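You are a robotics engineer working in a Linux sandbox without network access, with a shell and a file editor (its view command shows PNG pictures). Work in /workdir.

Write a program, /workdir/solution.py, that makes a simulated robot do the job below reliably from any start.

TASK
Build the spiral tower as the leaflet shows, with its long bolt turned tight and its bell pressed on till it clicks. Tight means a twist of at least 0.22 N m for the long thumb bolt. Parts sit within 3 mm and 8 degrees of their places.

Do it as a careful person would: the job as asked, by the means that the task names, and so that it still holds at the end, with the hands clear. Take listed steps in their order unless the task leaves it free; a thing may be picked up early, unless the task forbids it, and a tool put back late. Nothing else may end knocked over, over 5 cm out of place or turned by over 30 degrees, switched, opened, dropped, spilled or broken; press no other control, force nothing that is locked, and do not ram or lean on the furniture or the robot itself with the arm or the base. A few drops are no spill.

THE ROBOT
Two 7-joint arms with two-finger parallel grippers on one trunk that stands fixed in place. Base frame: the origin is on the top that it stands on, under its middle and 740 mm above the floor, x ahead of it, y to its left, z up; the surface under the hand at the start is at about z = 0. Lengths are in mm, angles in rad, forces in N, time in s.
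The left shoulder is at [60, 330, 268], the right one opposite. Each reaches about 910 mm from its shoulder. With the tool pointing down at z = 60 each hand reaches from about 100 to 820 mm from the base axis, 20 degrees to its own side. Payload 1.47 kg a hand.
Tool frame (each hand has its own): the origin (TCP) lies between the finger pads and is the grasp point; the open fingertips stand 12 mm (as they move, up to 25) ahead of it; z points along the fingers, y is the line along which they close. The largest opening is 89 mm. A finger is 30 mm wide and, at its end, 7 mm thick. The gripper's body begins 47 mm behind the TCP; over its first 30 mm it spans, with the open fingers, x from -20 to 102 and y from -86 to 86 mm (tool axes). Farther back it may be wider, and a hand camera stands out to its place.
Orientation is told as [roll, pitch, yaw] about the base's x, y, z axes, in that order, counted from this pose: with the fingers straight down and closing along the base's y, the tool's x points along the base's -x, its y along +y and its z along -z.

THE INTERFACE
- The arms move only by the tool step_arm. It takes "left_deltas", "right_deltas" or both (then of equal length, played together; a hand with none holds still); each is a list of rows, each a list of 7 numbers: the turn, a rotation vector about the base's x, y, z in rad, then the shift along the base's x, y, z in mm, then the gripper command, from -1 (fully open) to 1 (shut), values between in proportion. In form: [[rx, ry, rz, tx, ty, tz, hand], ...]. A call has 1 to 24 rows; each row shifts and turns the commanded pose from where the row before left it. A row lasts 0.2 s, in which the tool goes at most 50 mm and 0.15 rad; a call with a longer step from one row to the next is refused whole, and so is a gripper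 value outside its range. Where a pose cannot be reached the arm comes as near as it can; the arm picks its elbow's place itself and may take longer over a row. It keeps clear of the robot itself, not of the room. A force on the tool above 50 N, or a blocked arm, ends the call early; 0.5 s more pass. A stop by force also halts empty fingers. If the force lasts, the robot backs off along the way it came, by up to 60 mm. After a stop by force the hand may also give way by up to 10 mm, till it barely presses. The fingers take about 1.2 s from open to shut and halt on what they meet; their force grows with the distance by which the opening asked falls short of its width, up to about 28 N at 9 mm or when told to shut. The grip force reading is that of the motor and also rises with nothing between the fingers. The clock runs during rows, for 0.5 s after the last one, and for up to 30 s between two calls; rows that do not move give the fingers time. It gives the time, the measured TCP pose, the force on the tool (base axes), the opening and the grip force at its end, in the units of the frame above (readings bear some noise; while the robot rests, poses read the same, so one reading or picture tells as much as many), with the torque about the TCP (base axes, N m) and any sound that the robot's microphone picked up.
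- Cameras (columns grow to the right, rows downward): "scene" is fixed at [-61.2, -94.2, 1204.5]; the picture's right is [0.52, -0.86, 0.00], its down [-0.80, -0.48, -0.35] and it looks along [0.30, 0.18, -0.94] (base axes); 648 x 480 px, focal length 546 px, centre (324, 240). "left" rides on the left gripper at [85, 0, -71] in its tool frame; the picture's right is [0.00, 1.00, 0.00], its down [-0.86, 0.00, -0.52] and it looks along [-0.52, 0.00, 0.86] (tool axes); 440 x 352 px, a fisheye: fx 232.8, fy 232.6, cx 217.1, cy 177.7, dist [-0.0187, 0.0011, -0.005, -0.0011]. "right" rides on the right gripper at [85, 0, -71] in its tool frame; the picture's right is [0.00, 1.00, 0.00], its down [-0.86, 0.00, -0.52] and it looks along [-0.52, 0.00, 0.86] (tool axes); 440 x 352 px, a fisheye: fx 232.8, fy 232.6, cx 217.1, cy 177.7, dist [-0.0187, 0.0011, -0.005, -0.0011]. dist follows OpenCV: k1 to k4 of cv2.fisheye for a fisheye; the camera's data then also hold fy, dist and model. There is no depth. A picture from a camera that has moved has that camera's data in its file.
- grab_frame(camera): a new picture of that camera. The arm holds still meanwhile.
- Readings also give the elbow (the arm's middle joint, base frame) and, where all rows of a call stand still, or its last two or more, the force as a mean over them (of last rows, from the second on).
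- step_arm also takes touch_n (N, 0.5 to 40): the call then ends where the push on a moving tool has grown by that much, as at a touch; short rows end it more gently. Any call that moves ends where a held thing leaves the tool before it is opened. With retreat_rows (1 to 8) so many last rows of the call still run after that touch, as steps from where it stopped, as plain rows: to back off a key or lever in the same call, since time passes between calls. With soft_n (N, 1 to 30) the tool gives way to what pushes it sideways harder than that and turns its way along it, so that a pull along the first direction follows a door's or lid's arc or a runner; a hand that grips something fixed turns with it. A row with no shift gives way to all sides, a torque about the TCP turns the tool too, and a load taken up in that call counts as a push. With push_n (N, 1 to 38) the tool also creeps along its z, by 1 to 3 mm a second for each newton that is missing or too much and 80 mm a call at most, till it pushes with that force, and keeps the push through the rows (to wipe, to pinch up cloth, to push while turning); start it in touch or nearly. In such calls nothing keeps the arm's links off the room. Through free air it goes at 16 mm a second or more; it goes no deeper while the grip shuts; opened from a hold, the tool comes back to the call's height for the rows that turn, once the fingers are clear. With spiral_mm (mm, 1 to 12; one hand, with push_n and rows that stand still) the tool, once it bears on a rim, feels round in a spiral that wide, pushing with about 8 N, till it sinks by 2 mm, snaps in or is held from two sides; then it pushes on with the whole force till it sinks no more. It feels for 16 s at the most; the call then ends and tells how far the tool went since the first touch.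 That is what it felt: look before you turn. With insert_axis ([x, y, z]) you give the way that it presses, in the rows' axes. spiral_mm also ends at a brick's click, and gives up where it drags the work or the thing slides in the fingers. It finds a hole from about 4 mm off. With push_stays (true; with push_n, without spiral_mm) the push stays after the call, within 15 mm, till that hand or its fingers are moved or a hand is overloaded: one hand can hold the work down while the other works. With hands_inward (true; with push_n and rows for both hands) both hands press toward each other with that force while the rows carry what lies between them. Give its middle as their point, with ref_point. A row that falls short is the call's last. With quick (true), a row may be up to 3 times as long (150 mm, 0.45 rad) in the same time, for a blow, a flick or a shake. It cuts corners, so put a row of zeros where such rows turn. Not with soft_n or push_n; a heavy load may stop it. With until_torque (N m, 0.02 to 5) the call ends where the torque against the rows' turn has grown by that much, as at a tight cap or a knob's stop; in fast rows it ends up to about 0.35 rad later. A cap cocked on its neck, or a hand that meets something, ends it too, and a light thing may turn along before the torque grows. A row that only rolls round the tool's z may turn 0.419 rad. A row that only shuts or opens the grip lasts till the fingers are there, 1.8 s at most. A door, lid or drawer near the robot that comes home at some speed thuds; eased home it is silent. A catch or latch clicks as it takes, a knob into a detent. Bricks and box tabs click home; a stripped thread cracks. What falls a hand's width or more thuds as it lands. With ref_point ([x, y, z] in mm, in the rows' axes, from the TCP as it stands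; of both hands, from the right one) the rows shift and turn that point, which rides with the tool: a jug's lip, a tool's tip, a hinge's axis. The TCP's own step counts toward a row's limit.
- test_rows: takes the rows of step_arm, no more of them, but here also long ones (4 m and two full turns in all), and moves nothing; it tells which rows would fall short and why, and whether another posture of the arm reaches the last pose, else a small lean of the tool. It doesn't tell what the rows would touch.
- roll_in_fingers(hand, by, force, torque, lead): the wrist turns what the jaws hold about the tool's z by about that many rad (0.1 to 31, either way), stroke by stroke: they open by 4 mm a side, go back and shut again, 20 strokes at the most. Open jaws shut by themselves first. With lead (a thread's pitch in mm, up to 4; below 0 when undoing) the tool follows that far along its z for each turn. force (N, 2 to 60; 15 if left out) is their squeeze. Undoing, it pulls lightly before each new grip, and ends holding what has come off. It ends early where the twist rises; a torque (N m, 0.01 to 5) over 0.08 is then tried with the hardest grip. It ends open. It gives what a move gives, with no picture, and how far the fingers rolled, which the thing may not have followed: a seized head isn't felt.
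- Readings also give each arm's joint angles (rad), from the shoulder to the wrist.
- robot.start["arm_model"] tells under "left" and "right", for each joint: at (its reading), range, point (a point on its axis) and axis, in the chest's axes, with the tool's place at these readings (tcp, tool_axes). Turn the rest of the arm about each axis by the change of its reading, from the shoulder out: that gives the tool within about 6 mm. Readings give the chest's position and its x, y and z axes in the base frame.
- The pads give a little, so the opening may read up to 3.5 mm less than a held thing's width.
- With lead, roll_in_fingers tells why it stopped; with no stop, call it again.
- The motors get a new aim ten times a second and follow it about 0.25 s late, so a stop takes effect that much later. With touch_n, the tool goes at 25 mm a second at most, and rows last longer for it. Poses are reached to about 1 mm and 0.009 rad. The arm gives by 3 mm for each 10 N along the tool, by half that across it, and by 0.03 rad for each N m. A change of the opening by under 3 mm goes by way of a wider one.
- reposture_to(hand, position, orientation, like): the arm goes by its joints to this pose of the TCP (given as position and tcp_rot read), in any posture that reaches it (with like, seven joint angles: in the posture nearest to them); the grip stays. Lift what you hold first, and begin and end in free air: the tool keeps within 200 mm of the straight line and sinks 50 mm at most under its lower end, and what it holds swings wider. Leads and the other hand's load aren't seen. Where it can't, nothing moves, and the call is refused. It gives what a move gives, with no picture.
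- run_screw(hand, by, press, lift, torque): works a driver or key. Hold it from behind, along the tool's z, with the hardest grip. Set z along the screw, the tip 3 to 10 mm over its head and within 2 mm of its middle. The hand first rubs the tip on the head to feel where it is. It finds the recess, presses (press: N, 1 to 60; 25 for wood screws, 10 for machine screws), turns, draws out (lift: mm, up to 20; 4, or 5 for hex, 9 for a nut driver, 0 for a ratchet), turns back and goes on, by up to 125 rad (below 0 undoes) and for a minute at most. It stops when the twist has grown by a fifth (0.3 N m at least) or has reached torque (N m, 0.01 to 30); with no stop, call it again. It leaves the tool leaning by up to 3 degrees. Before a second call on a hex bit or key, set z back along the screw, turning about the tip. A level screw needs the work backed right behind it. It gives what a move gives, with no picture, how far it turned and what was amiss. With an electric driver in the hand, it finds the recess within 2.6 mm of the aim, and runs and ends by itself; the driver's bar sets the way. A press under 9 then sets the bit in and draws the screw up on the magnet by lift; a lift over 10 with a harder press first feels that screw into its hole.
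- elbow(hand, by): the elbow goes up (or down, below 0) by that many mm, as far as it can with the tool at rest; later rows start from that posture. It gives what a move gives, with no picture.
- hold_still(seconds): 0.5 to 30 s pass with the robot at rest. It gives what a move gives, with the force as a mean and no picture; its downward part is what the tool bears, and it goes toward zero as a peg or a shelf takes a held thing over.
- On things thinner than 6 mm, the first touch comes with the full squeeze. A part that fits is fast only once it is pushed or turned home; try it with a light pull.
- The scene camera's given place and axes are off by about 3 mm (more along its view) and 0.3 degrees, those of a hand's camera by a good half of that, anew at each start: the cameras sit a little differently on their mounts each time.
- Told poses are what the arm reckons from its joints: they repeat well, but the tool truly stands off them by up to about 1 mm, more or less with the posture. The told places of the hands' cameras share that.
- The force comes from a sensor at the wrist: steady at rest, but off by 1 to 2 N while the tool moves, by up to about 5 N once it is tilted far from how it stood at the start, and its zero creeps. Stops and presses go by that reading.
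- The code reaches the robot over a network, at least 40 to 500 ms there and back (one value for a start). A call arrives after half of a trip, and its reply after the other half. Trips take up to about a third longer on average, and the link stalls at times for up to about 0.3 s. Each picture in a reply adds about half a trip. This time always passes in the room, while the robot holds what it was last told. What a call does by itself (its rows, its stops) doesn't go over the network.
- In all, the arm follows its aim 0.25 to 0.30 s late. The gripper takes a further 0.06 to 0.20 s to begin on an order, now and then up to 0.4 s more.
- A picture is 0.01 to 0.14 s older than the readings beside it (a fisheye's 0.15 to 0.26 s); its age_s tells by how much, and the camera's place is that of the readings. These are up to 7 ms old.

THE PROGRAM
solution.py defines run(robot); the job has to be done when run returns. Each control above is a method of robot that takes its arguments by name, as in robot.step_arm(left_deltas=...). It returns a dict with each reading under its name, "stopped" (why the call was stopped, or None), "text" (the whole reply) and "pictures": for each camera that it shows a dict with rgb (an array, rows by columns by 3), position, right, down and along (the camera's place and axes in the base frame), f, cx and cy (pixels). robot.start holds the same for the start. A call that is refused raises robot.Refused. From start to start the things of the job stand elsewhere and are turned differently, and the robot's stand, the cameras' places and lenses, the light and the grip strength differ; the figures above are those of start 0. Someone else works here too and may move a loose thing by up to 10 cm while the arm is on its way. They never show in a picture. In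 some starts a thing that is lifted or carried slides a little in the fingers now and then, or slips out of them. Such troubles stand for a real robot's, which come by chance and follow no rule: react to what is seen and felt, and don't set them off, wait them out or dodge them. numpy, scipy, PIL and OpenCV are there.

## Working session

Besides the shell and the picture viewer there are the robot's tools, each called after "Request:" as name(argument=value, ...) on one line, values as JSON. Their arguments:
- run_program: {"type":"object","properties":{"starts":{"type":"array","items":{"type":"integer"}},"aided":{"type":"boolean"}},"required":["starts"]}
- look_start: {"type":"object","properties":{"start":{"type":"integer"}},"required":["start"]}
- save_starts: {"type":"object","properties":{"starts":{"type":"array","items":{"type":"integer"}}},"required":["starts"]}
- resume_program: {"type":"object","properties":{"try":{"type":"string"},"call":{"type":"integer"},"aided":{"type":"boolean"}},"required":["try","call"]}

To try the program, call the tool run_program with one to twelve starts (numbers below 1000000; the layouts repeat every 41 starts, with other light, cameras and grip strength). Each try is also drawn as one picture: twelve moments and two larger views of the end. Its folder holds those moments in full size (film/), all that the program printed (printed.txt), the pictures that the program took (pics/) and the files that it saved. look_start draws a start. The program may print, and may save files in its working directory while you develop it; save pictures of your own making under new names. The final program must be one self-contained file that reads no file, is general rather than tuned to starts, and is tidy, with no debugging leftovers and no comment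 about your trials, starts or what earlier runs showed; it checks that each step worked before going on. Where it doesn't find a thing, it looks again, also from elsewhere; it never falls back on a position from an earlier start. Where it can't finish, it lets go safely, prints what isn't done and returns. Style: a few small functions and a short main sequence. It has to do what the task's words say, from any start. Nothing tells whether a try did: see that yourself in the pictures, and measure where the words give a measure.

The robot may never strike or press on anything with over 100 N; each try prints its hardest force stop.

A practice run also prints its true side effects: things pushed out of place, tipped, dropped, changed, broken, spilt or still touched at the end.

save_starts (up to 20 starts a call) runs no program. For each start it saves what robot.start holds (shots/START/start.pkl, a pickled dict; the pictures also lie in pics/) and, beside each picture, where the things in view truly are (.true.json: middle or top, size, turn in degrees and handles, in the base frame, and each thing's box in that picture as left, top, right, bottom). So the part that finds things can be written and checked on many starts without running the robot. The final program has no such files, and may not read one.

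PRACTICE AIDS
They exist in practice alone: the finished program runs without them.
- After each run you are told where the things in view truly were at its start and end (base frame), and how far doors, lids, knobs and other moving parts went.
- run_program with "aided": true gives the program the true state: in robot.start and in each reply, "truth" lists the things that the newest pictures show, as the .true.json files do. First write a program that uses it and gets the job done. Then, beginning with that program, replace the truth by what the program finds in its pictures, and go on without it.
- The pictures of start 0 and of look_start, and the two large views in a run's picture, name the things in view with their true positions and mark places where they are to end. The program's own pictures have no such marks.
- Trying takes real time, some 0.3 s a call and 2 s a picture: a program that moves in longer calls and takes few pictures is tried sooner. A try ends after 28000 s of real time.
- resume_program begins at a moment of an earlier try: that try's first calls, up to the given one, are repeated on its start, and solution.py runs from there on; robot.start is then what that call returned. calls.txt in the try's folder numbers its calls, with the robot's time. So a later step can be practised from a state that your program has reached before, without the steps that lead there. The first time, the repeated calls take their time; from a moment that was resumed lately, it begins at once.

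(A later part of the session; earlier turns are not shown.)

```bash
cd /workdir; cat src/e_arm.py
```

```text
# ---------------------------------------------------------------- the hand and the room round it

DOWN = np.diag([-1.0, 1.0, -1.0, 1.0])
CAMERA = np.array([85.0, 0.0, -71.0])
FULLY_OPEN, PLAY = 89.0, 9.0
BODY = [(-38, 38, -62, 62, -250, -76), (-22, 38, -62, 62, -76, -45), (40, 104, -25, 25, -110, -48),
        (-78, -40, -25, 25, -180, -120)]


class Trouble(Exception):
    """A step did not go as it should."""


class NoWay(Trouble):
    """The hand cannot get to a pose."""


def fingertip(opening):
    """How far the fingers reach ahead of the TCP; they swing forward as they close."""
    return np.sqrt(55 ** 2 - (35.5 - (FULLY_OPEN - opening) / 2) ** 2) - 30


def finger_boxes(opening, tip):
    """Pads, ribs and knuckles as (x0, x1, y0, y1, z0, z1) in the tool frame."""
    y = opening / 2
    one = [(-15, 15, y, y + 7, tip - 40, tip), (-7, 7, y + 7, y + 14, tip - 45, tip - 9),
           (-19, 19, y, y + 42, -80, tip - 42)]
    return [b for x0, x1, y0, y1, z0, z1 in one for b in ((x0, x1, y0, y1, z0, z1), (x0, x1, -y1, -y0, z0, z1))]


def hand_tris(T, opening):
    return apply(T, np.concatenate([box(*b) for b in finger_boxes(opening, fingertip(opening)) + BODY[:2]]))


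@functools.lru_cache(None)
def hand_points(width, play):
    """Points that fill the fingers and the rest of a hand that is about to close on this width."""
    def filled(boxes, spacing):
        return np.array([p for b in boxes for p in itertools.product(
            *[np.linspace(lo, hi, int((hi - lo) / spacing) + 2) for lo, hi in np.reshape(b, (3, 2))])])
    boxes = finger_boxes(width + play, fingertip(width))
    return filled(boxes[:4], 4.5), filled(boxes[4:] + BODY, 18)


class Heights:
    """The height of whatever stands on each square millimetre of the table."""

    def __init__(self, solids, walls):
        tris = np.concatenate(solids)
        tris = tris[np.cross(tris[:, 1] - tris[:, 0], tris[:, 2] - tris[:, 0])[:, 2] > 1e-3]
        tris = tris[np.argsort(tris[..., 2].max(1))]
        exact = fill(np.zeros(MAP_SIZE, np.float32), tris[..., :2] - MAP_CORNER, tris[..., 2].max(1).tolist())
        front, right = (np.array([walls.front, walls.right]) - MAP_CORNER).astype(int)
        exact[front:] = exact[:, :right] = 2000
        self.solids, self.walls = solids, walls
        self.near, self.wide = cv2.dilate(exact, square(3)), cv2.dilate(exact, square(21))

    def at(self, points, wide=False):
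        cells = np.clip(np.round(points[..., :2] - MAP_CORNER), 0, MAP_SIZE - 1).astype(int)
        return (self.wide if wide else self.near)[cells[..., 0], cells[..., 1]]

    def floor(self, point):
        """The level on which a loose part lies here: that of the table, of a tray or of the base."""
        around = point[:2] + 12 * np.array(list(itertools.product((-1, 0, 1), repeat=2)))
        height = np.median(self.at(around))
        return 0.0 if height < 2 else TRAY_FLOOR if height < BOARD_TOP - 1 else BOARD_TOP

    def met(self, eye, point):
        """The height at which the line of sight to a point first comes close to something."""
        ray = np.linspace(eye, point, 100)
        return np.max(ray[:, 2] * (ray[:, 2] <= self.at(ray, wide=True)))

    def above(self, points, wide=False):
        """The least height of these points over what is below them."""
        return np.min(points[..., 2] - self.at(points, wide))

    def passes(self, points):
        """Whether these points are high enough to travel, also over a loose part that was moved unseen."""
        return self.above(points, wide=True) > 14 and points[:, 2].min() > 45

    def under_hand(self, T, width):
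        """The room left under a hand that stands at T, a little more open than the width."""
        fingers, body = hand_points(round(width), PLAY)
        return min(self.above(apply(T, fingers)), self.above(apply(T, body), wide=True) - 4)


class Walls(NamedTuple):
    right: float
    left: float
    front: float

    def enclose(self, point):
        return self.right < point[1] < self.left and 0 < point[0] < self.front


# ---------------------------------------------------------------- the arms

JOINT_RANGES = np.array([(-2.6, 2.6), (-1.2, 1.8), (-1, 1), (0.65, 3.06), (-1.3, 1.3), (0.2, 2.7), (-2.85, 2.85)])


class Arm:
    def __init__(self, robot, side):
        self.robot, self.side, self.mount = robot, side, np.eye(4)
        self.model = {key: np.array(value, float) for key, value in robot.start["arm_model"][side].items()}
        self.chest = pose(*robot.start["chest position"])
        self.shoulder = apply(self.chest, self.model["point"][0])
        self.outward = np.sign(self.shoulder[1])
        self.home = pose(*self.shoulder[:2], 550) @ pose(260, yaw=PI) @ DOWN
        self.command, self.load, self.clicked = -1.0, None, False
        self.neighbour, self.solved, self.barred = None, {}, []
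        self.read(robot.start)

    def read(self, reply):
        roll, pitch, yaw = reply[self.side + "_tcp_rot"]
        self.T = pose(*reply[self.side + "_position"], yaw, pitch, roll) @ DOWN
        self.q = np.array(reply[self.side + "_joint angles"])
        self.width, self.force = reply[self.side + "_gripper_width"], np.array(reply[self.side + "_contact_force"])
        self.clicked |= bool(re.search("heard.*(snap|click)", reply["text"]))
        return reply.get("stopped")

    def chain(self, q):
        """The tool's pose, and a point on and the axis of each joint, at these joint angles."""
        m, R, t, points, axes = self.model, np.eye(3), self.chest[:3, 3], [], []
        for turn, point, axis in zip(Rotation.from_rotvec(m["axis"] * (q - m["at"])[:, None]).as_matrix(),
                                     m["point"], m["axis"]):
            points.append(R @ point + t)
            axes.append(R @ axis)
            R, t = R @ turn, points[-1] - R @ turn @ point
        T = np.eye(4)
        T[:3, :3], T[:3, 3] = R @ m["tool_axes"].T, R @ m["tcp"] + t
        return T, np.array(points), np.array(axes)

    def bend(self, T):
        """Joint angles, elbow straight up, that put the TCP and the tool's z as in T; the roll is left open."""
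        wrist = T[:3, 3] - 247 * T[:3, 2] - self.shoulder
        q = np.array([np.arctan2(wrist[1], wrist[0]) * self.model["axis"][0, 2], 0, 0, 2, 0, 1.2, 0])
        for _ in range(25):
            now, points, axes = self.chain(q)
            miss = np.r_[(T[:3, 3] - now[:3, 3]) / 300, T[:3, 2] - now[:3, 2]]
            if norm(miss) < 2e-3:
                return q
            J = np.c_[np.cross(axes, now[:3, 3] - points) / 300, np.cross(axes, now[:3, 2])].T * (1, 1, 0, 1, 1, 1, 0)
            step = np.linalg.solve(J.T @ J + 1e-3 * np.eye(7), J.T @ miss)
            q = q + step * min(1, 0.5 / abs(step).max())
        return None

    def posture(self, T):
        """Joint angles for a tool pose, whatever the joints' ranges; None if it is too far."""
        key = tuple(np.round(np.r_[T[:3, 3], 200 * T[:3, 2]]))
        if key not in self.solved:
            q = self.bend(T) if norm(T[:3, 3] - 247 * T[:3, 2] - self.shoulder) < 730 else None
            self.solved[key] = None if q is None else (q, *self.chain(q))
        if self.solved[key] is None:
            return None
        q, now, _, axes = self.solved[key]
        return np.r_[q[:6], np.arctan2(np.cross(now[:3, 0], T[:3, 0]) @ axes[6], now[:3, 0] @ T[:3, 0])]

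    def solve(self, T):
        """Joint angles for a tool pose that is well within reach, else None."""
        q = self.posture(T)
        return q if q is not None and np.all((JOINT_RANGES[:, 0] < q) & (q < JOINT_RANGES[:, 1])) else None

    def balls(self, q):
        """Centres and radii of balls that enclose the arm, from the shoulder to the camera."""
        T, at, _ = self.chain(q)
        centres = [at[0], (at[0] + at[2]) / 2, at[3], (at[3] + at[4]) / 2, at[4], at[6], *apply(T, [(0, 0, -70), CAMERA])]
        return np.array(centres), np.array([75, 75, 88, 75, 62, 55, 70, 35])

    def gap(self, q):
        """The room between this arm and the rest of the robot: the mast, and the other arm at its home."""
        (centres, radii), (others, their_radii) = self.balls(q), self.neighbour
        return min(np.min(norm(centres[:, None] - others) - radii[:, None] - their_radii),
                   np.min(norm(centres[:, :2]) - radii) - 20)

    def clear(self, q, heights):
        """Whether elbow, forearm and wrist are clear of the room, and the whole arm of the robot."""
        centres, radii = self.balls(q)
        rim = np.array([-UP] + [(np.cos(a), np.sin(a), -0.6) for a in np.arange(12) * PI / 6])
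        return heights.above(centres[2:6, None] + radii[2:6, None, None] * rim, wide=True) > 0 and self.gap(q) > 0

    def reaches(self, T, heights, rise=0):
        """Whether the arm can hold the tool at T and at a rise above it."""
        poses = [raised(T, z) for z in {0, rise}]
        return (all(self.solve(P) is not None and self.clear(self.solve(P), heights) for P in poses)
                and not any(near(P, bar, 25, 0.22) for P in poses for bar in self.barred))

    def outline(self):
        """Points of the hand and of what it holds, in the tool frame."""
        points = hand_points(round(self.width), 0)
        return np.concatenate([points[0][::3], points[1]] + (
            [apply(self.load.held, self.load.kind.shape.points[::3])] if self.load else []))

    def rows(self, rows, **options):
        """Runs rows of (shift, turn); tells why they were stopped, if they were."""
        rows = [[*map(float, row[3:]), *map(float, row[:3]), self.command] for row in rows]
        for first in range(0, len(rows), 24):
            stopped = self.read(self.robot.step_arm(**{self.side + "_deltas": rows[first:first + 24]}, **options))
            if stopped:
                return stopped
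        return None

    def line(self, T, step=20.0, **options):
        """Moves the tool straight to T."""
        twist = twist_between(self.T, T)
        count = int(max(norm(twist[:3]) / step, norm(twist[3:]) / 0.08)) + 1
        return self.rows([twist / count] * count, **options)

    def move(self, T, step=25.0, **options):
        """Moves the tool straight to T through what should be free air."""
        stopped = self.line(T, step, **options)
        if not stopped and norm(self.T[:3, 3] - T[:3, 3]) > 4:
            stopped = self.line(T, step, **options)
        if stopped:
            raise Trouble(stopped)
        if norm(self.T[:3, 3] - T[:3, 3]) > 6:
            self.barred.append(T)
            raise NoWay("the hand fell short")

    def reposture(self, T):
        """Goes to T by the joints, so that the elbow stays as planned; tells whether the robot agreed."""
        try:
            stopped = self.read(self.robot.reposture_to(
                hand=self.side, position=T[:3, 3].tolist(), like=self.solve(T).tolist(),
                orientation=Rotation.from_matrix((T @ DOWN)[:3, :3]).as_euler("xyz").tolist()))
        except self.robot.Refused:
            return False
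        if stopped:
            raise Trouble(stopped)
        return True

    def back_off(self, way):
        """Draws the hand away; where the robot shuns that line, by the joints or, gently, a little homeward."""
        T = pose(*way) @ self.T
        try:
            self.move(T)
        except NoWay:
            if self.solve(T) is None or not self.reposture(T):
                homeward = (self.home - T)[:2, 3]
                self.move(pose(*homeward * 60 / max(60, norm(homeward))) @ T, touch_n=6)

    def settle(self, T, point=(0, 0, 0)):
        """Moves to T and corrects until a point that rides with the tool is closely there."""
        for _ in range(4):
            self.move(T, 12)
            if norm((apply(T, point) - apply(self.T, point)) * (1, 1, 0.3)) < 0.35:
                break

    def grip(self, opening):
        command = float(np.clip(1 - 2 * opening / FULLY_OPEN, -1, 1))
        if command != self.command:
            self.command = command
            self.wait()

    def wait(self, rows=1):
        self.rows([np.zeros(6)] * rows)

    def level(self, start, goal, heights):
        """The lowest level at which the joints can swing from above one pose to above another, or None."""
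        outline = self.outline()
        for level in np.arange(min(start[2, 3], goal[2, 3]), max(start[2, 3], goal[2, 3], 330) + 60, 15):
            first, last = (self.solve(at_least(T, level)) for T in (start, goal))
            if start is self.T:
                here, there = self.posture(start), self.posture(at_least(start, level))
                first = self.q if here is None or there is None else self.q + wrap(there - here)
            if first is not None and last is not None and all(
                    heights.passes(apply(self.chain(q)[0], outline)) and (self.clear(q, heights) or norm(q - first) < 0.4)
                    for q in np.linspace(first, last, int(abs(last - first).max() / 0.05) + 2)):
                return level
        return None

    def swing(self, goal, level):
        """Up, across by the joints and down; tells whether the robot agreed."""
        if level > self.T[2, 3] + 2:
            self.back_off((level - self.T[2, 3]) * UP)
        if not self.reposture(at_least(goal, level)):
            return False
        if level > goal[2, 3] + 2:
            self.move(goal)
        return True

    def routes(self, goal, heights):
        """Clear ways to a pose as (stop, level) pairs: the direct one, then those by a place nearer to the shoulder."""
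        detours = [[pose(*self.shoulder[:2], z, bearing) @ pose(reach, yaw=PI) @ DOWN]
                   for z, reach, bearing in itertools.product((200, 320), (380, 290), (0, 0.5, -0.5, 1, -1))]
        for stops in [[]] + detours:
            levels = []
            for start, stop in zip([self.T] + stops, stops + [goal]):
                levels.append(None if None in levels else self.level(start, stop, heights))
            if None not in levels:
                yield zip(stops + [goal], levels)

    def go(self, goal, heights):
        """Travels to a pose; one that cannot be reached is barred from later plans."""
        routes = itertools.islice(self.routes(goal, heights), 2)
        if not any(all(self.swing(stop, level) for stop, level in route) for route in routes):
            self.barred.append(goal)
            note("NoWay", self.side, self.T[:3, 3], goal[:3, 3], goal[:3, 2], self.q, self.solve(goal), bool(self.load))  # DEV
            raise NoWay("there is no clear way")

    def look(self, others=()):
        """A picture taken at rest; the hand and the other given triangles are known to block it."""
        self.wait()
        picture = self.robot.grab_frame(camera=self.side)["pictures"][self.side]
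        return View(picture, self, [hand_tris(self.T, self.width), ROBOT, *others])
```

```bash
cd /workdir; cat src/f_plan.py
```

```text
# ---------------------------------------------------------------- choosing grips

LOOK_HEIGHT, HOVER = 70.0, 24.0
LEANS = np.radians([0, 180, *[side * lean for lean in (15, 25, 35, *range(45, 180, 10)) for side in (1, -1)]])


class Move(NamedTuple):
    cost: float
    arm: Arm
    hold: np.ndarray         # the tool's pose in the part's frame
    width: float
    skew: float = np.inf     # how far the hand leans from the best way of seating the part
    goal: np.ndarray = None
    seats: bool = False      # whether the goal is the part's seat


def skew(kind, hold):
    """Most parts are best seated with an upright hand; the bolt with a leaning one whose camera sees its tip."""
    return abs(np.arctan2(hold[2, 0], -hold[2, 2]) + 0.7 * (kind is BOLT))


def bite(grip, hold):
    """How far the line that a grip touches reaches into the pads of a hand that holds the part so."""
    x, _, z = apply(inv(hold), grip.point + np.outer(np.linspace(-1, 1, 5), grip.depth * UP)).T
    return np.minimum(fingertip(grip.width) - z, 1.5 * (15 - abs(x))).max()


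def holds(part, heights):
    """(cost, hold, width, skew) for each way in which a hand could close on the part as it lies."""
    steepest = 1.4 if part.T[2, 2] < -0.7 else 1.0
    for grip, flip, lean in itertools.product(part.kind.grips, (0, PI), LEANS):
        turn = pose(*grip.point, grip.angle - PI / 2 + flip, lean) @ DOWN
        slopes = (part.T @ turn)[2, :3]
        tilt = np.arccos(np.clip(-slopes[2], -1, 1))
        options = []
        for side in (0, 5, -5, 9, -9, 12, -12) if tilt < steepest and abs(slopes[1]) < 0.45 else ():
            T = part.T @ turn @ pose(side, 0, grip.depth - fingertip(grip.width))
            hold = inv(part.T) @ raised(T, max(0, 0.2 - heights.under_hand(T, grip.width)))
            depth = bite(grip, hold)
            if depth > 2.3:
                fits = grip.fits and depth > 4
                cost = 2 * tilt + 10 / depth + abs(side) / 40 + (not fits) * (0.5 + 9 / grip.width)
                options.append((cost, hold, grip.width, skew(part.kind, turn) if fits else np.inf))
        if options:
            yield min(options, key=lambda option: option[0])


def strain(arm, T, width):
    """How awkward a pose is for the arm, and how near to what the robot shuns: its own body and the columns."""
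    q, fingers = arm.solve(T), apply(T, np.concatenate(hand_points(round(width), PLAY)))
    crowding = np.max(np.where(fingers[:, 2:] < 22, 82, 74) - norm(fingers[:, None, :2] - COLUMNS))
    return (max(0, abs(q[6]) - 2.2) + 2 * max(0, 1.1 - q[3], q[3] - 2.9) + abs(q[4]) / 2 + abs(q[0]) / 4
            + max(0, crowding) / 3 + max(0, 55 - arm.gap(q)) / 20)


def pickups(part, arms, heights):
    """The moves that pick the part up, best first; those like one that has been tried come later."""
    options = []
    for (cost, hold, width, lean), arm in itertools.product(holds(part, heights), arms):
        T = part.T @ hold
        if arm.reaches(T, heights, LOOK_HEIGHT):
            away = twist_between(arm.T, raised(T, LOOK_HEIGHT))
            cost += strain(arm, T, width) + min(norm(away[:3]) / 60 + 2 * norm(away[3:]), 0.7)
            cost += sum(0.3 + 0.6 * near(hold, old.hold, 15, 0.6) + near(hold, old.hold, 6, 0.15)
                        for old in part.tried if old.arm is arm)
            options.append(Move(cost, arm, hold, width, lean))
    return sorted(options, key=lambda move: move.cost)


def cheapest(moves):
    return min(filter(None, moves), key=lambda move: move.cost, default=None)


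def first(options):
    return next(filter(None, options), None)


def delivery(move, goal, heights, rise):
    """The move, completed by a goal, or None if its hand cannot let go there."""
    arm, T = move.arm, goal @ move.hold
    if not arm.reaches(T, heights, rise):
        return None
    room = heights.under_hand(T, move.width)
    turn = abs(arm.solve(T)[6] - arm.q[6]) / 8 if arm.load else 0
    cost = move.cost + strain(arm, T, move.width) + turn + max(0, 1 - room / 8) / 2
    return move._replace(cost=cost, goal=goal) if room > 0 else None


def seating(kind, moves, seat, heights, slack=np.inf):
    """The best of the moves that take the part straight to its seat, in any turn that suits it; or None."""
    count, best = kind.turns or 24, None
    for move in moves:
        if move.skew <= slack and (best is None or move.cost < best.cost):
            best = cheapest([best] + [delivery(move, seat @ pose(yaw=2 * PI * i / count), heights, kind.socket + HOVER)
                                      for i in range(count)])
    return best and best._replace(seats=True)


def free_places(part, rest, heights):
    """The resting pose, moved to bare level patches and turned; those nearest to the arms' best reach first."""
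    rest = pose(*-apply(rest, part.kind.shape.corners.mean(0))[:2]) @ rest
    points = apply(rest, part.kind.shape.points[::2])
    spots = itertools.product(range(212, 521, 28), range(-560, 561, 28))
    for x, y in sorted(spots, key=lambda spot: norm(spot - part.middle[:2]) + 2 * abs(spot[0] - 370) + abs(spot[1])):
        for yaw in np.arange(8) * PI / 4 + heading(part.T @ inv(rest)):
            floor = heights.at(apply(pose(x, y, 0, yaw), points), wide=True)
            if floor.max() < TRAY_FLOOR + 0.1 and np.ptp(floor) < 0.1:
                yield pose(x, y, floor[0], yaw) @ rest


def lets_go(move, rest):
    """Whether the hand stays above a bare table when the part that it holds has this pose."""
    fingers, body = (apply(rest @ move.hold, points)[:, 2].min() for points in hand_points(round(move.width), PLAY))
    return fingers > 0 and body > 4 and (rest @ move.hold)[2, 2] < -0.15


def layings(part, moves, rest, heights, tries=640):
    """For one free place after the other, the best of the moves that let the part go there in this pose."""
    moves = [move for move in moves if lets_go(move, rest)]
    for place in itertools.islice(free_places(part, rest, heights), tries * bool(moves)):
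        move = cheapest(delivery(move, place, heights, HOVER + 30) for move in moves[:40])
        if move and move.arm.gap(move.arm.solve(place @ move.hold)) > 60:
            yield move


@functools.lru_cache(None)
def tips_to(kind, axis, tilt):
    """The tilt at which a part comes to rest when let go about this far from its usual pose, round a level axis."""
    points = (kind.shape.corners - kind.shape.centre) @ resting_poses(kind)[0][:3, :3].T

    def level(angle):
        return -np.min(np.cos(angle) * points[:, 2] + np.sin(angle) * np.cross(axis, points)[:, 2])

    tilt += 0.1
    while (lower := min(tilt, tilt - 0.05, tilt + 0.05, key=level)) != tilt:
        tilt = lower
    return round(tilt, 1)


def tipping(part, moves, heights, most):
    """A move that lets the part go so that it tips into its usual pose, or at least to less tilt than the most."""
    kind, usual, options = part.kind, resting_poses(part.kind)[0], []
    for tilt, move, side in itertools.product(np.arange(0, 2.1, 0.1), moves, (1, -1)):
        axis = side * (usual @ move.hold)[:3, 1]
        end = tips_to(kind, tuple(axis.round(2)), tilt)
        rest = grounded(kind, nudged(usual, np.r_[0, 0, 0, tilt * axis]), 15 * (tilt - end > 1.05))
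        if end < most and lets_go(move, rest):
            options.append((round(end) + abs(tilt - end) / 2, move, rest))
    options.sort(key=lambda option: option[0])
    return first(first(layings(part, [move], rest, heights, 160)) for _, move, rest in options[:16])


def next_move(part, seat, arms, heights, cleared):
    """The move that takes the part to its seat, else one that makes that easier; cleared is the map without it."""
    kind, usual, moves = part.kind, resting_poses(part.kind)[0], pickups(part, arms, heights)
    askew = kind.turns == 1 and part.T[2, 2] < 0.995

    def after(move):
        moved = Part(kind, move.goal)
        return moved, pickups(moved, arms, Heights([*cleared.solids, moved.tris], cleared.walls))

    for slack in (0.12, 0.65):
        stagings = itertools.islice(layings(part, moves, usual, cleared), 48)
        best = (seating(kind, [] if askew and slack < 0.5 else moves, seat, cleared, slack)
                or first(move for move in stagings if seating(kind, after(move)[1], seat, cleared, slack)))
        if best:
            return best
    if lies_as_usual(kind, part.T):
        return None
    most = np.arccos(np.clip(usual[2, :3] @ part.T[2, :3], -1, 1)) - 0.3
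    shifts = list(itertools.islice(layings(part, moves, grounded(kind, part.T), cleared), 0, 120, 7))
    return (first(move for move in shifts if first(layings(*after(move), usual, cleared)))
            or tipping(part, moves, cleared, most) or first(move for move in shifts if tipping(*after(move), cleared, most)))
```

```bash
cd /workdir; cat src/g_job.py
```

```text
# ---------------------------------------------------------------- the bench and what stands on it

class Bench:
    def __init__(self, robot):
        self.robot, self.arms = robot, [Arm(robot, "left"), Arm(robot, "right")]
        for arm, other in (self.arms, self.arms[::-1]):
            arm.neighbour = other.balls(other.solve(other.home))
        self.parts, self.base, self.leaflet = [], None, []
        self.walls, self.fixtures = Walls(-470, 800, 665), [apply(pose(475, y), LEAFLET) for y in (-220, 0, 220)]

    def heights(self, without=None):
        parts = [part.tris for part in self.parts if part is not without and (part is self.base or not part.lost)]
        return Heights([ROBOT, *self.fixtures, *parts], self.walls)

    def built(self):
        return [part for part in self.parts if part.step]

    def go(self, arm, goal):
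        """Sends the other arm home and this one to a pose."""
        for mover, T in [(other, other.home) for other in self.arms if other is not arm] + [(arm, goal)]:
            if not near(mover.T, T, 8, 0.1):
                mover.go(T, self.heights(without=mover.load))

    def look(self, arm):
        return arm.look(self.leaflet)

    def toward(self, part, view):
        """The view, knowing which other parts may stand in front of this one."""
        view = copy.copy(view)
        view.hidden = view.hidden + [other.tris for other in self.parts if other is not part and not other.lost
                                     and norm(other.middle[:2] - part.middle[:2]) < 170]
        return view

    def view_from(self, station, turns, arms=None):
        """A view down a station's z, with the camera in the first of these turns that a hand manages; or None."""
        heights = self.heights()
        for turn, arm in itertools.product(turns, arms or sorted(self.arms, key=lambda a: norm(a.shoulder - station[:3, 3]))):
            T = station @ pose(yaw=-arm.outward * turn, pitch=0.54) @ DOWN @ pose(*-CAMERA)
            if arm.reaches(T, heights) and heights.under_hand(T, FULLY_OPEN) > 35:
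                with contextlib.suppress(NoWay):
                    self.go(arm, T)
                    arm.grip(FULLY_OPEN)
                    return self.look(arm)
        return None

    def sweep(self, x, height):
        """Views along the whole table; both hands look at its middle, where their fingers hide something."""
        left, right = self.arms
        rows = self.walls.right + np.linspace(170, 1070, 6)
        places = [(y, right) for y in rows[rows < 90]] + [(y, left) for y in rows[rows > -180][::-1]]
        views = [self.view_from(pose(x, y, height), (1.57, 2.4, PI, -2.4, -1.57), [arm]) for y, arm in places]
        return list(filter(None, views))

    def outlooks(self, point):
        """One set of views after the other: from above a point, then of the whole table from new places."""
        station = pose(np.clip(point[0], 200, 520), max(point[1], self.walls.right + 130), 310)
        for turns in (1.57, 2.4, PI, 0.8), (-1.57, -2.4, -0.8):
            yield list(filter(None, [self.view_from(station, turns)]))
        for x, height in (290, 270), (470, 330), (380, 340):
            yield self.sweep(x, height)

    def surround(self, point):
        """Close views of a point from up to three sides."""
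        heights = self.heights()

        def view_from_side(bearing):
            stations = [pose(*point, bearing + aside, slant) @ pose(z=distance) for aside in (0, 0.6, -0.6)
                        for slant, distance in ((0.55, 200), (0.3, 260), (0.8, 260))]
            return first(self.view_from(station, (PI, 2.4, -2.4)) for station in stations
                         if heights.above(np.linspace(station[:3, 3], point, 40)[:32]) > 0)

        return list(itertools.islice(filter(None, map(view_from_side, np.array([1, 2, 3, 0]) * PI / 2)), 3))

    def survey(self):
        """Finds the walls, the leaflet, the trays and all the parts, and calibrates both hand cameras."""
        right, self.parts = self.arms[1], []
        start = View(self.robot.start["pictures"]["right"], right, [hand_tris(right.T, right.width), ROBOT])
        self.walls = self.walls._replace(right=border([Plan(start)], 1, -440, -1000) or min(-470, right.T[1, 3] - 100))
        views = self.sweep(380, 340)
        self.map_room(views)
        self.parts = [self.base] = self.identify([BASE], views)
        if self.base.lost:
            self.refind_base()
        for arm in self.arms:
            self.calibrate(arm)
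        for view in views:
            view.frame = view.told @ view.arm.mount
        for tray in spot([Plan(view) for view in views], [TRAY, TRAY], [], self.heights()):
            T = refine(views, TRAY.shape, pose(*tray.T[:2, 3], 0, wrap(4 * heading(tray.T)) / 4), [5, 5, 0.1, 1e-3, 1e-3, 0.05])
            self.fixtures += [apply(T, TRAY.shape.tris)] + [apply(T, HOLDERS)] * int(T[1, 3] < self.base.T[1, 3])
            note("tray", T[:2, 3], heading(T))  # DEV
        self.parts = self.parts + self.identify(KINDS[1:], views)
        for part in self.parts:
            if part.lost:
                self.refind(part)

    def identify(self, kinds, views):
        """A part for each of these kinds; one that the views do not show counts as lost."""
        parts, missing = spot([Plan(view) for view in views], kinds, self.parts, self.heights()), list(kinds)
        for part in parts:
            missing.remove(part.kind)
        return parts + [Part(kind, pose(350), lost=True) for kind in missing]

    def map_room(self, views):
        stand = find_leaflet([Plan(view) for view in views])
        self.fixtures = [apply(stand, LEAFLET)]
        self.leaflet = [apply(stand @ pose(pitch=LEAFLET_LEAN), box(-5, 5, -208, 208, -5, 315))]
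        for view in views:
            view.hidden += self.leaflet
        plans = [Plan(view) for view in views]
        self.walls = Walls(border(plans, 1, -440, -1000) or self.walls.right, border(plans, 1, 380, 1000) or 800,
                           border(plans, 0, 620, 900) or self.walls.front)
        note("walls", np.array(self.walls), stand[:2, 3])  # DEV

    def calibrate(self, arm):
        """Measures how the arm's camera sits from pictures all round the base."""
        heights, toward = self.heights(), self.base.middle[:2] - arm.shoulder[:2]
        middle = arm.shoulder[:2] + toward * np.clip(norm(toward), 300, 620) / norm(toward)
        middle[0] = min(middle[0], 380)
        bearing, views = np.arctan2(*(middle - arm.shoulder[:2])[::-1]), []
        for turn, z in ((0.7, 190), (2.3, 120), (4.0, 190), (5.6, 120)):
            T = pose(*middle, z, bearing + turn) @ DOWN
            if arm.reaches(T, heights) and heights.under_hand(T, FULLY_OPEN) > 30:
                self.go(arm, T)
                views.append(self.look(arm))
        arm.mount, self.base.T = calibrate(views, BASE.shape, self.base.T)
        note("mount", arm.side, twist_between(np.eye(4), arm.mount) * [1, 1, 1, 57, 57, 57], self.base.T[:3, 3], heading(self.base.T), np.array([match(v, BASE.shape, self.base.T) for v in views]))  # DEV

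    def refind(self, part, seat=None):
        """Finds a part anew that is not where it was; if it was lost above its seat, looks there first."""
        known, heights = [other for other in self.parts if not other.lost], self.heights()
        hunches = [Part(part.kind, seat)] if seat is not None and norm((seat - part.T)[:2, 3]) < 30 else []
        sighted = (rough for views in self.outlooks(part.middle)
                   for rough in spot([Plan(view) for view in views], [part.kind] * 2, known, heights, fallen=True))
        found = first(self.examine(rough, known, heights) for rough in itertools.chain(hunches, sighted))
        if not found:
            raise Trouble("the " + part.kind.name + " is not to be found")
        part.T, part.lost = unspun(part.kind, found.T), False

    def examine(self, rough, known, heights):
        """The part as close views from all round show it, or None if they do not bear it out."""
        kind, views = rough.kind, [self.toward(rough, view) for view in self.surround(rough.middle)]
        seeds = [rough] + [part for view in views
                           for _, part in Plan(view).without(known, kind.colour).sightings(kind, heights, True)
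                           if norm(part.middle - rough.middle) < 60]

        def possible(T):
            points = apply(T, kind.shape.corners)
            return (points[:, 2].min() > -3 and np.mean(points[:, 2] < heights.floor(points.mean(0)) - 2) < 0.25
                    and not any(other.kind.shape is kind.shape and near(other.T, T, 7, 0.4) for other in known))

        poses, fit = [T for seed in seeds for T in (seed.T, seed.turned_round())], (0, rough.T)
        for up in sorted({round(T[2, 2]) for T in poses}, reverse=True):
            fit = best_fit(views, kind.shape, [T for T in poses if round(T[2, 2]) == up], possible, fit)
        fit = best_fit(views, kind.shape, [Part(kind, fit[1]).turned_over()], possible, fit)
        T = best_fit(views, kind.shape, [raised(fit[1], z) for z in (-8, -4, 0, 4, 8)], possible, fit)[1]
        for view in views: note("examine", kind.name, len(seeds), match(view, kind.shape, T), len(view.edges(kind.shape, T)), Part(kind, T).middle, T[:3, 2], keep=(view, kind.name, T))  # DEV
        scores = sorted(match(view, kind.shape, T) for view in views)
        return Part(kind, T) if views and possible(T) and np.mean(scores[-2:]) > 0.38 else None

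    def refind_base(self):
        """Finds the base anew; with parts on it, which hide its bosses, it is taken not to have turned right round."""
        loose = [part for part in self.parts if not (part.lost or part.step)]
        found = first(first(spot([Plan(view) for view in views], [BASE], loose, self.heights()))
                      for views in self.outlooks(self.base.middle))
        if not found:
            raise Trouble("the base is not to be found")
        backward = self.built() and not near(found.T, self.base.T, np.inf, PI / 2)
        self.move_base(found.turned_round() if backward else found.T)
        self.base.lost = False

    def move_base(self, T):
        shift = T @ inv(self.base.T)
        for part in [self.base, *self.built()]:
            part.T = shift @ part.T

    def track_base(self, view):
        """Follows the base, which gives a little when parts are pushed onto it."""
        view = self.toward(self.base, view)
        if len(view.edges(BASE.shape, self.base.T)) < 60:
            return
        T = refine([view], BASE.shape, shuffle(view, BASE.shape, self.base.T, 7, 0.03), [3, 3, 0.05, 1e-3, 1e-3, 0.05])
        note("base", match(view, BASE.shape, T), len(view.edges(BASE.shape, T)), twist_between(self.base.T, T)[[0, 1, 5]] * [1, 1, 57])  # DEV
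        if match(view, BASE.shape, T) < 0.35:
            self.base.lost = True
            raise Trouble("the base has moved")
        self.move_base(T)

    def locate(self, arm, part, span):
        """Fits a loose part's pose to a close view, level on its floor if it seems so; tells how well it matches."""
        view, kind, floor = self.toward(part, self.look(arm)), part.kind, self.heights(without=part).floor(part.middle)
        guesses = [part.T]
        if part.T[2, 2] > 0.995:
            guesses[:0] = [pose(*part.T[:2, 3], floor, heading(part.T) + turn) for turn in (0, PI)[:1 + (kind is CHUTE)]]
        elif any(rest[2, :3] @ part.T[2, :3] > 0.995 for rest in resting_poses(kind)):
            guesses[:0] = [grounded(kind, part.T, floor)]
        options = []
        for rank, guess in enumerate(guesses):
            flat = polish(view, kind, guess, span)
            free = refine([view], kind.shape, flat, [3, 3, 2.5, 0.06, 0.06, 0.1], (6, 5, 4, 4, 3, 3, 2, 2))
            options += [(match(view, kind.shape, T) - doubt - 0.015 * rank, T) for T, doubt in ((flat, 0), (free, 0.05))]
        score, T = max(options, key=lambda option: option[0])
        note("locate", kind.name, np.array([o[0] for o in options]), T[:3, 3], twist_between(part.T, T), keep=(view, kind.name, T))  # DEV
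        part.T = unspun(kind, T)
        return score
```

```bash
cd /workdir; cat src/h_work.py; cat harness.py; cat inject.py
```

```text
# ---------------------------------------------------------------- handling parts

def fetch(bench, part, place):
    """Takes the part into a grip in which it can be seated, laying it down elsewhere first if need be."""
    seen = False
    for _ in range(14):
        if part.lost:
            bench.refind(part, bench.base.T @ place)
        move = next_move(part, bench.base.T @ place, bench.arms, bench.heights(), bench.heights(without=part))
        if move is None:
            part.lost = True
            raise Trouble("no grip suits the " + part.kind.name)
        note("plan", move.arm.side, move.cost, move.seats, move.width, move.hold[:3, 3], move.hold[:3, 2], move.goal[:3, 3], move.goal[2, 2])  # DEV
        above = raised(part.T @ move.hold, LOOK_HEIGHT)
        if not seen or not near(move.arm.T, above, 15, 0.25):
            seen = approach(bench, move, above, part)
            continue
        pick(bench, move, part)
        if move.seats:
            return move
        lay(bench, move.arm, move.goal)
        part.tried, seen = part.tried[:-1], False
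    raise Trouble("could not get hold of the " + part.kind.name)


def approach(bench, move, above, part):
    """Brings the hand above a part, open just enough for it; tells whether it got there and saw the part."""
    arm, opening = move.arm, move.width + PLAY
    if opening < arm.width:
        arm.grip(opening)
    try:
        bench.go(arm, above)
    except NoWay:
        return False
    arm.grip(opening)
    part.lost = bench.locate(arm, part, 7) < 0.36
    return not part.lost


def pick(bench, move, part):
    """Closes the hand on a part and measures how it lies in the fingers."""
    arm, T, before = move.arm, part.T @ move.hold, part.T
    part.tried.append(move)
    arm.grip(move.width + PLAY)
    arm.move(raised(T, 50))
    stopped = arm.line(raised(T, 14), touch_n=8)
    if not stopped:
        arm.settle(raised(T, 14))
        stopped = arm.line(T, 2, touch_n=8)
    note("down", stopped and stopped[:50], twist_between(T, arm.T), arm.force)  # DEV
    if arm.T[2, 3] > T[2, 3] + 3.5:
        part.lost = True
        raise Trouble("the fingers met something at the " + part.kind.name)
    arm.grip(0)
    note("gripped", arm.width)  # DEV
    score = bench.locate(arm, part, 3)
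    if abs(arm.width - move.width) > min(5, 0.6 * move.width) or score < 0.25:
        part.lost = True
        raise Trouble("the fingers missed the " + part.kind.name)
    if part.T[:3, 0] @ before[:3, 0] < 0:
        raise Trouble("the " + part.kind.name + " lies the other way round")
    arm.load, part.origin = part, part.T
    part.held, part.width, part.clarity = inv(arm.T) @ part.T, arm.width, score


def sight_load(bench, arm):
    """Takes a picture and corrects how the part lies in the fingers; gives the view, and whether it has slid."""
    part, shape, view = arm.load, arm.load.kind.shape, bench.look(arm)
    if abs(arm.width - part.width) > min(5, 0.6 * part.width):
        raise Trouble("the " + part.kind.name + " has slipped")
    expected = arm.T @ part.held
    doubt = [3, 3, 0.7, 0.02, 0.02, 0.1] if part.kind is BOLT else [0.4, 0.4, 2, 0.02, 0.02, 0.03]
    part.T = refine([view], shape, expected, doubt, (6, 5, 4, 3, 2, 2, 2))
    note("in hand", arm.width, match(view, shape, part.T), twist_between(expected, part.T), keep=(view, part.kind.name, part.T))  # DEV
    if match(view, shape, part.T) < 0.8 * part.clarity:
        pads = arm.T @ pose(z=fingertip(arm.width) - 5, roll=PI / 2)
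        slid = refine([view], shape, shuffle(view, shape, expected, 10, 0.65, pads), doubt)
        note("slid", match(view, shape, slid), twist_between(part.held, inv(arm.T) @ slid), keep=(view, part.kind.name, slid))  # DEV
        if match(view, shape, slid) > match(view, shape, part.T) + 0.08:
            part.T = slid
    part.held = inv(arm.T) @ part.T
    return view, not near(expected, part.T, 15 if part.kind is BOLT else 4, 0.12)


def release(arm, way=35 * UP):
    """Takes the push off the held part, lets it go and draws the hand away."""
    part, arm.load = arm.load, None
    part.T = arm.T @ part.held
    if arm.force[2] > 4:
        arm.rows([[0, 0, 0.33 * arm.force[2], 0, 0, 0]])
    arm.grip(arm.width + PLAY + 2)
    arm.back_off(way)


def lay(bench, arm, place):
    """Sets the held part down gently; one that may not have come to rest in that pose counts as lost."""
    part = arm.load
    bench.go(arm, raised(place, HOVER + 30) @ inv(part.held))
    if sight_load(bench, arm)[1]:
        raise Trouble("the " + part.kind.name + " has slid in the fingers")
    goal = place @ inv(part.held)
    stopped = arm.line(raised(goal, 8), touch_n=5) or arm.line(raised(goal, -1), 1.5, touch_n=3)
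    note("lay", stopped and stopped[:50], twist_between(goal, arm.T))  # DEV
    part.lost = arm.T[2, 3] > goal[2, 3] + 6 or not lies_as_usual(part.kind, place)
    release(arm, -55 * arm.T[:3, 2])
    part.T = place


def put_back(bench, arm):
    """Lays the held part on a free place; failing that, straight below the hand."""
    part = arm.load
    with contextlib.suppress(NoWay):
        if abs(arm.width - part.width) < 5:
            move = tipping(part, [Move(0, arm, inv(part.held), arm.width)], bench.heights(without=part), PI)
            return lay(bench, arm, move.goal if move else part.origin)
    arm.line(raised(arm.T, 15 - arm.T[2, 3]), touch_n=5)
    part.lost = True
    return release(arm)


# ---------------------------------------------------------------- building

def aim(bench, arm, receiver, place):
    """The seat's pose, from a view that shows the held part, the base and the part that receives it."""
    view, slid = sight_load(bench, arm)
    if slid or match(view, arm.load.kind.shape, arm.load.T) < 0.2:
        raise Trouble("the " + arm.load.kind.name + " has slid in the fingers")
    bench.track_base(view)
    view = bench.toward(receiver, view)
    T = refine([view], receiver.kind.shape, receiver.T, [1, 1, 0.05, 1e-3, 1e-3, 0.015], (3, 3, 2, 2, 2))
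    note("aim", match(view, receiver.kind.shape, T), len(view.edges(receiver.kind.shape, T)), twist_between(receiver.T, T)[[0, 1, 5]] * [1, 1, 57], keep=(view, receiver.kind.name, T))  # DEV
    seat = T @ inv(receiver.T) @ bench.base.T @ place
    return seat @ pose(yaw=heading(inv(T) @ receiver.T) / 2)   # half way back to true, so that play does not add up


def insert(arm, seat):
    """Lowers the held part onto its seat, feeling round for it if it meets a rim; tells whether it is down."""
    part, kind = arm.load, arm.load.kind
    goal, slack, arm.clicked = seat @ inv(part.held), 12 if kind is BOLT else 2, False
    arm.settle(raised(goal, kind.socket + 3), part.held[:3, 3])
    stopped = arm.line(raised(goal, kind.socket - 14 if kind is BOLT else -kind.push / 2), 1.5, touch_n=kind.push)
    if kind is BOLT and not stopped:
        stopped = arm.line(goal, 3, touch_n=kind.push)
    left = twist_between(seat, arm.T @ part.held)
    note("insert", stopped and stopped[:60], left, arm.force)  # DEV
    if not (arm.clicked if kind is BELL else left[2] <= slack) and kind is not BOLT and arm.width > part.width - 5:
        arm.rows([np.zeros(6)] * 2, push_n=kind.push + 3, spiral_mm=3, insert_axis=[0, 0, -1])
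        left = twist_between(seat, arm.T @ part.held)
        note("spiral", left)  # DEV
    return arm.clicked if kind is BELL else left[2] <= slack


def shows_seated(bench, view, part, place, slack):
    """Whether a view shows the part on its seat, no higher than the slack allows."""
    bench.track_base(view)
    view, seat, shape = bench.toward(part, view), bench.base.T @ place, part.kind.shape
    turns = np.arange(6) * PI / 18 if part.kind is BOLT else [0]
    fits = [refine([view], shape, raised(seat, height) @ pose(yaw=turn), [0.7, 0.7, 2, 0.02, 0.02, 0.04])
            for height in (0, 5, 10) for turn in turns]
    T = max(fits, key=lambda T: match(view, shape, T) - 0.004 * (T - seat)[2, 3])
    note("after", np.array([match(view, shape, T) for T in fits[:3]]), match(view, shape, T), twist_between(seat, T), keep=(view, part.kind.name, T))  # DEV
    return match(view, shape, T) > 0.3 and (T - seat)[2, 3] < slack and norm((T - seat)[:2, 3]) < 3


def is_seated(bench, arm, part, place, slack=3):
    """Looks whether the part is on its seat: from where the hand is and, in doubt, from other sides."""
    if shows_seated(bench, bench.look(arm), part, place, slack):
        return True
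    verdicts = [shows_seated(bench, view, part, place, slack) for view in bench.surround(part.middle)]
    return 2 * sum(verdicts) > len(verdicts)


def fit(bench, step):
    """Fetches a part for a step of the leaflet and seats it."""
    kind = step.kind
    receiver = max((p for p in [bench.base, *bench.built()] if p.kind is step.onto), key=lambda p: p.T[2, 3])
    part = min((p for p in bench.parts if p.kind is kind and not p.step),
               key=lambda p: (not (p.lost or p.tried), norm(p.middle - bench.base.middle)))
    move = fetch(bench, part, step.place)
    move = seating(kind, [move._replace(hold=inv(part.held))], bench.base.T @ step.place, bench.heights(without=part)) or move
    arm, place = move.arm, inv(bench.base.T) @ move.goal
    for _ in range(3):
        bench.go(arm, raised(bench.base.T @ place, kind.socket + HOVER) @ inv(part.held))
        seat = aim(bench, arm, receiver, place)
        if insert(arm, seat):
            break
        arm.move(raised(seat, kind.socket + HOVER) @ inv(part.held))
    else:
        raise Trouble("the " + kind.name + " does not go in")
    release(arm)
    part.lost = not is_seated(bench, arm, part, place, 14 if kind is BOLT else 3)
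    if part.lost:
        raise Trouble("the " + kind.name + " does not sit on its seat")
    part.T, part.step = bench.base.T @ place, step


def tighten(bench):
    """Takes the bolt's knob from above and turns it down until the twist is well over what the task asks."""
    bolt = next(part for part in bench.built() if part.kind is BOLT)
    heights, knob = bench.heights(), pose(z=150 + fingertip(33))
    grips = [(arm, bolt.T @ knob @ pose(yaw=i * PI / 6) @ DOWN) for arm in bench.arms for i in range(12)]
    grips = [(arm, T) for arm, T in grips if arm.reaches(T, heights, 45)]
    if not grips:
        raise Trouble("the bolt's knob is out of reach")
    arm, T = min(grips, key=lambda grip: strain(*grip, 33) + abs(grip[0].solve(grip[1])[6]))
    on_bolt = inv(bolt.T) @ T
    bench.go(arm, raised(T, 45))
    arm.grip(50)
    bench.track_base(bench.look(arm))
    arm.move(bolt.T @ on_bolt, touch_n=8)
    stopped = first(arm.read(bench.robot.roll_in_fingers(hand=arm.side, by=25, force=15, torque=0.32, lead=1.0))
                    for _ in range(4))
    note("roll", stopped, arm.T[:3, 3])  # DEV
    arm.grip(50)
    arm.back_off(45 * UP)
    if "torque asked" not in str(stopped) or not is_seated(bench, arm, bolt, bolt.step.place, 4):
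        raise Trouble("the bolt is not down and tight")


def recover(bench):
    """Notes a part that has dropped, puts back one that is still held, and frees the fingers."""
    for arm in bench.arms:
        if arm.load:
            arm.wait(6)
        if arm.load and arm.width < 2:
            arm.load.T, arm.load.lost, arm.load = arm.T @ arm.load.held, True, None
        if arm.load:
            put_back(bench, arm)
        elif arm.command > 0.99:
            arm.grip(arm.width + PLAY)
    if bench.base and bench.base.lost:
        bench.refind_base()


def attempt(bench, action, *arguments):
    """Does a step, recovering and trying again where it goes wrong."""
    for arm in bench.arms:
        arm.barred = []
    for tries_left in range(9, -1, -1):
        try:
            recover(bench)
            return action(bench, *arguments)
        except Trouble as trouble:
            note("TROUBLE", trouble)  # DEV
            if not tries_left:
                raise


def withdraw(bench):
    """Lets go of what is still held and takes the hands out of the way."""
    with contextlib.suppress(Trouble):
        attempt(bench, lambda _: None)
    for arm in bench.arms:
        with contextlib.suppress(Trouble):
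            arm.go(arm.home, bench.heights())


def run(robot):
    bench = Bench(robot)
    try:
        attempt(bench, Bench.survey)
        for step in STEPS:
            attempt(bench, fit, step)
            if step.kind is BOLT:
                attempt(bench, tighten)
    except Trouble as trouble:
        missing = [step.kind.name for step in STEPS if not any(part.step is step for part in bench.parts)]
        print(f"Not done, because {trouble}. Still to be fitted: {', '.join(missing)}.")
    withdraw(bench)


# ================= development harness
import pickle, time, traceback, os
np.set_printoptions(precision=2, suppress=True, linewidth=200)
_S = dict(cap=1e9, log=None, kept=[], t=0, n=0, t0=0)
def note(*a, keep=None):
    if keep:
        v = keep[0]; _S['kept'].append((v.lens, v.frame, [h.astype('f') for h in v.hidden], *keep[1:])); a = (*a, '#%d' % (len(_S['kept']) - 1))
    print('%d %.0f/%.0f' % (_S['n'], _S['t'], time.time() - _S['t0']), *[round(float(x), 2) if isinstance(x, (float, np.floating)) else x for x in a], file=_S['log'], flush=True)
class _Robot:
    def __init__(s, r): s.r = r; s.start = r.start; s.Refused = r.Refused
    def __getattr__(s, name):
        def call(**k):
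            try: r = getattr(s.r, name)(**k)
            except s.Refused as e: note('REFUSED', name, e); raise
            _S['n'] += 1
            if 'time_s' in r:
                dt = r['time_s'] - _S['t']; _S['t'] = r['time_s']
                if _S['t'] > _S['cap']: _S['cap'] = 1e9; raise RuntimeError('step took too long')
                extra = [l for l in r['text'].split('\n') if l and not l.startswith(('left_', 'right_', 'time_s', 'chest', 'stops so')) and 'joints allow' not in l]
                extra = [e for e in extra if 'changed by as much as was asked' not in e]
                if extra and extra != _S.get('extra'): note('  >', name, [e[:170 if name != 'roll_in_fingers' else 600] for e in extra])
                _S['extra'] = extra
                if name == 'reposture_to':
                    e = np.array(r[k['hand'] + '_joint angles']) - k['like']
                    if abs(e).max() > .4 or VERBOSE: note('  swing', k['hand'], np.round(k['position']), 'dt', round(dt, 1), 'dq', e)
            return r
        return call
_KINDS = {k.name: k for k in KINDS}
def _save(b, i):
    st = dict(parts=[(p.kind.name, p.T, [s is p.step for s in STEPS].index(True) + 1 if p.step else 0, p.lost) for p in b.parts], walls=tuple(b.walls), leaflet=b.leaflet, fixtures=b.fixtures,
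              mounts=[a.mount for a in b.arms], n=_S['n'], step=i)
    pickle.dump(st, open('ck%02d.pkl' % i, 'wb')); note('=== step', i, _NAMES[min(i, 17)])
def _load(b, f):
    st = pickle.load(open(f, 'rb')); b.parts = []
    for n, T, s, lost in st['parts']: b.parts.append(Part(_KINDS[n], T)); b.parts[-1].step = STEPS[s - 1] if s else None; b.parts[-1].lost = lost
    b.base = [p for p in b.parts if p.kind is BASE][0]; b.walls = Walls(*st['walls']); b.leaflet = st['leaflet']; b.fixtures = st['fixtures']
    for a, m in zip(b.arms, st['mounts']): a.mount = m; a.command = float(np.clip(1 - 2 * a.width / 89, -1, 1))
    _S['n'] = st['n']; return st['step']
_TODO = [t for s in STEPS for t in [(fit, s)] + [(tighten,)] * (s[0] is BOLT)]
_NAMES = [t[1].kind.name if len(t) > 1 else 'tighten' for t in _TODO] + ['end']
def _orbit(b, i):
    ps = [p for p in b.parts if not p.step and (p.lost or p.tried)]
    for p in ps[:1]:
        for dx, dy, t in ((0, 0, 1.57), (-110, 0, 3.14), (0, 110, 1.57), (0, -110, -1.57), (90, 0, 0.8)):
            v = b.view_from(pose(np.clip(p.middle[0], 230, 480) + dx, p.middle[1] + dy, 290), (t, 2.4, -2.4, 1.57, -1.57))
            if v: note('orbit', keep=(v, p.kind.name, p.T))
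def run(robot):
    _S['log'] = open('log.txt', 'w'); _S['t0'] = time.time()
    if RESUME: robot.start.setdefault('arm_model', pickle.load(open(os.path.dirname(RESUME) + '/model.pkl', 'rb')))
    pickle.dump(robot.start['arm_model'], open('model.pkl', 'wb'))
    b = Bench(_Robot(robot)); i = first = 0
    try:
        if RESUME: i = first = _load(b, RESUME)
        else: attempt(b, Bench.survey)
        for i in range(first, min(LAST, len(_TODO))):
            _S['cap'] = (_S['t'] or robot.start['time_s']) + 750; _save(b, i); attempt(b, *_TODO[i])
        _S['cap'] = 1e9
        _save(b, max(first, min(LAST, len(_TODO))))
        EXTRA(b)
        withdraw(b)
    except Exception as e:
        note(traceback.format_exc()); print('FAILED step', i, repr(e)[:200])
        try: _save(b, 99); _orbit(b, i)
        except Exception: note(traceback.format_exc())
    pickle.dump(_S['kept'], open('kept.pkl', 'wb'))
if 'EXTRA' not in globals():
    def EXTRA(b): pass

# ---- fault injection: drop parts on the way
_pick, _dropped, _rng = pick, set(), []
def pick(bench, move, part):
    _pick(bench, move, part)
    if not _rng: _rng.append(np.random.default_rng(int(abs(bench.base.T[0, 3] * 1000)) % 99991))
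    rng, arm = _rng[0], move.arm
    if part in _dropped or rng.random() > (.15 if part.kind.shape is GREEN.shape else .4): _dropped.add(part); return
    _dropped.add(part); heights = bench.heights(without=part); goal = move.goal @ move.hold
    for _ in range(60):
        f, a, tilt = rng.uniform(0, 1) ** 2, rng.uniform(0, 2 * PI), rng.uniform(0, 1)
        T = nudged(arm.T, np.r_[f * (goal - arm.T)[:2, 3], rng.uniform(50, 90 + 100 * f), tilt * np.cos(a), tilt * np.sin(a), 0])
        if arm.reaches(T, heights) and heights.passes(apply(T, arm.outline())) and arm.level(arm.T, T, heights) is not None:
            bench.go(arm, T); arm.grip(arm.width + 14); arm.wait(2); arm.grip(0)
            raise Trouble('INJECTED %s at %s tilt %.1f' % (part.kind.name, T[:3, 3].round(), tilt))
```

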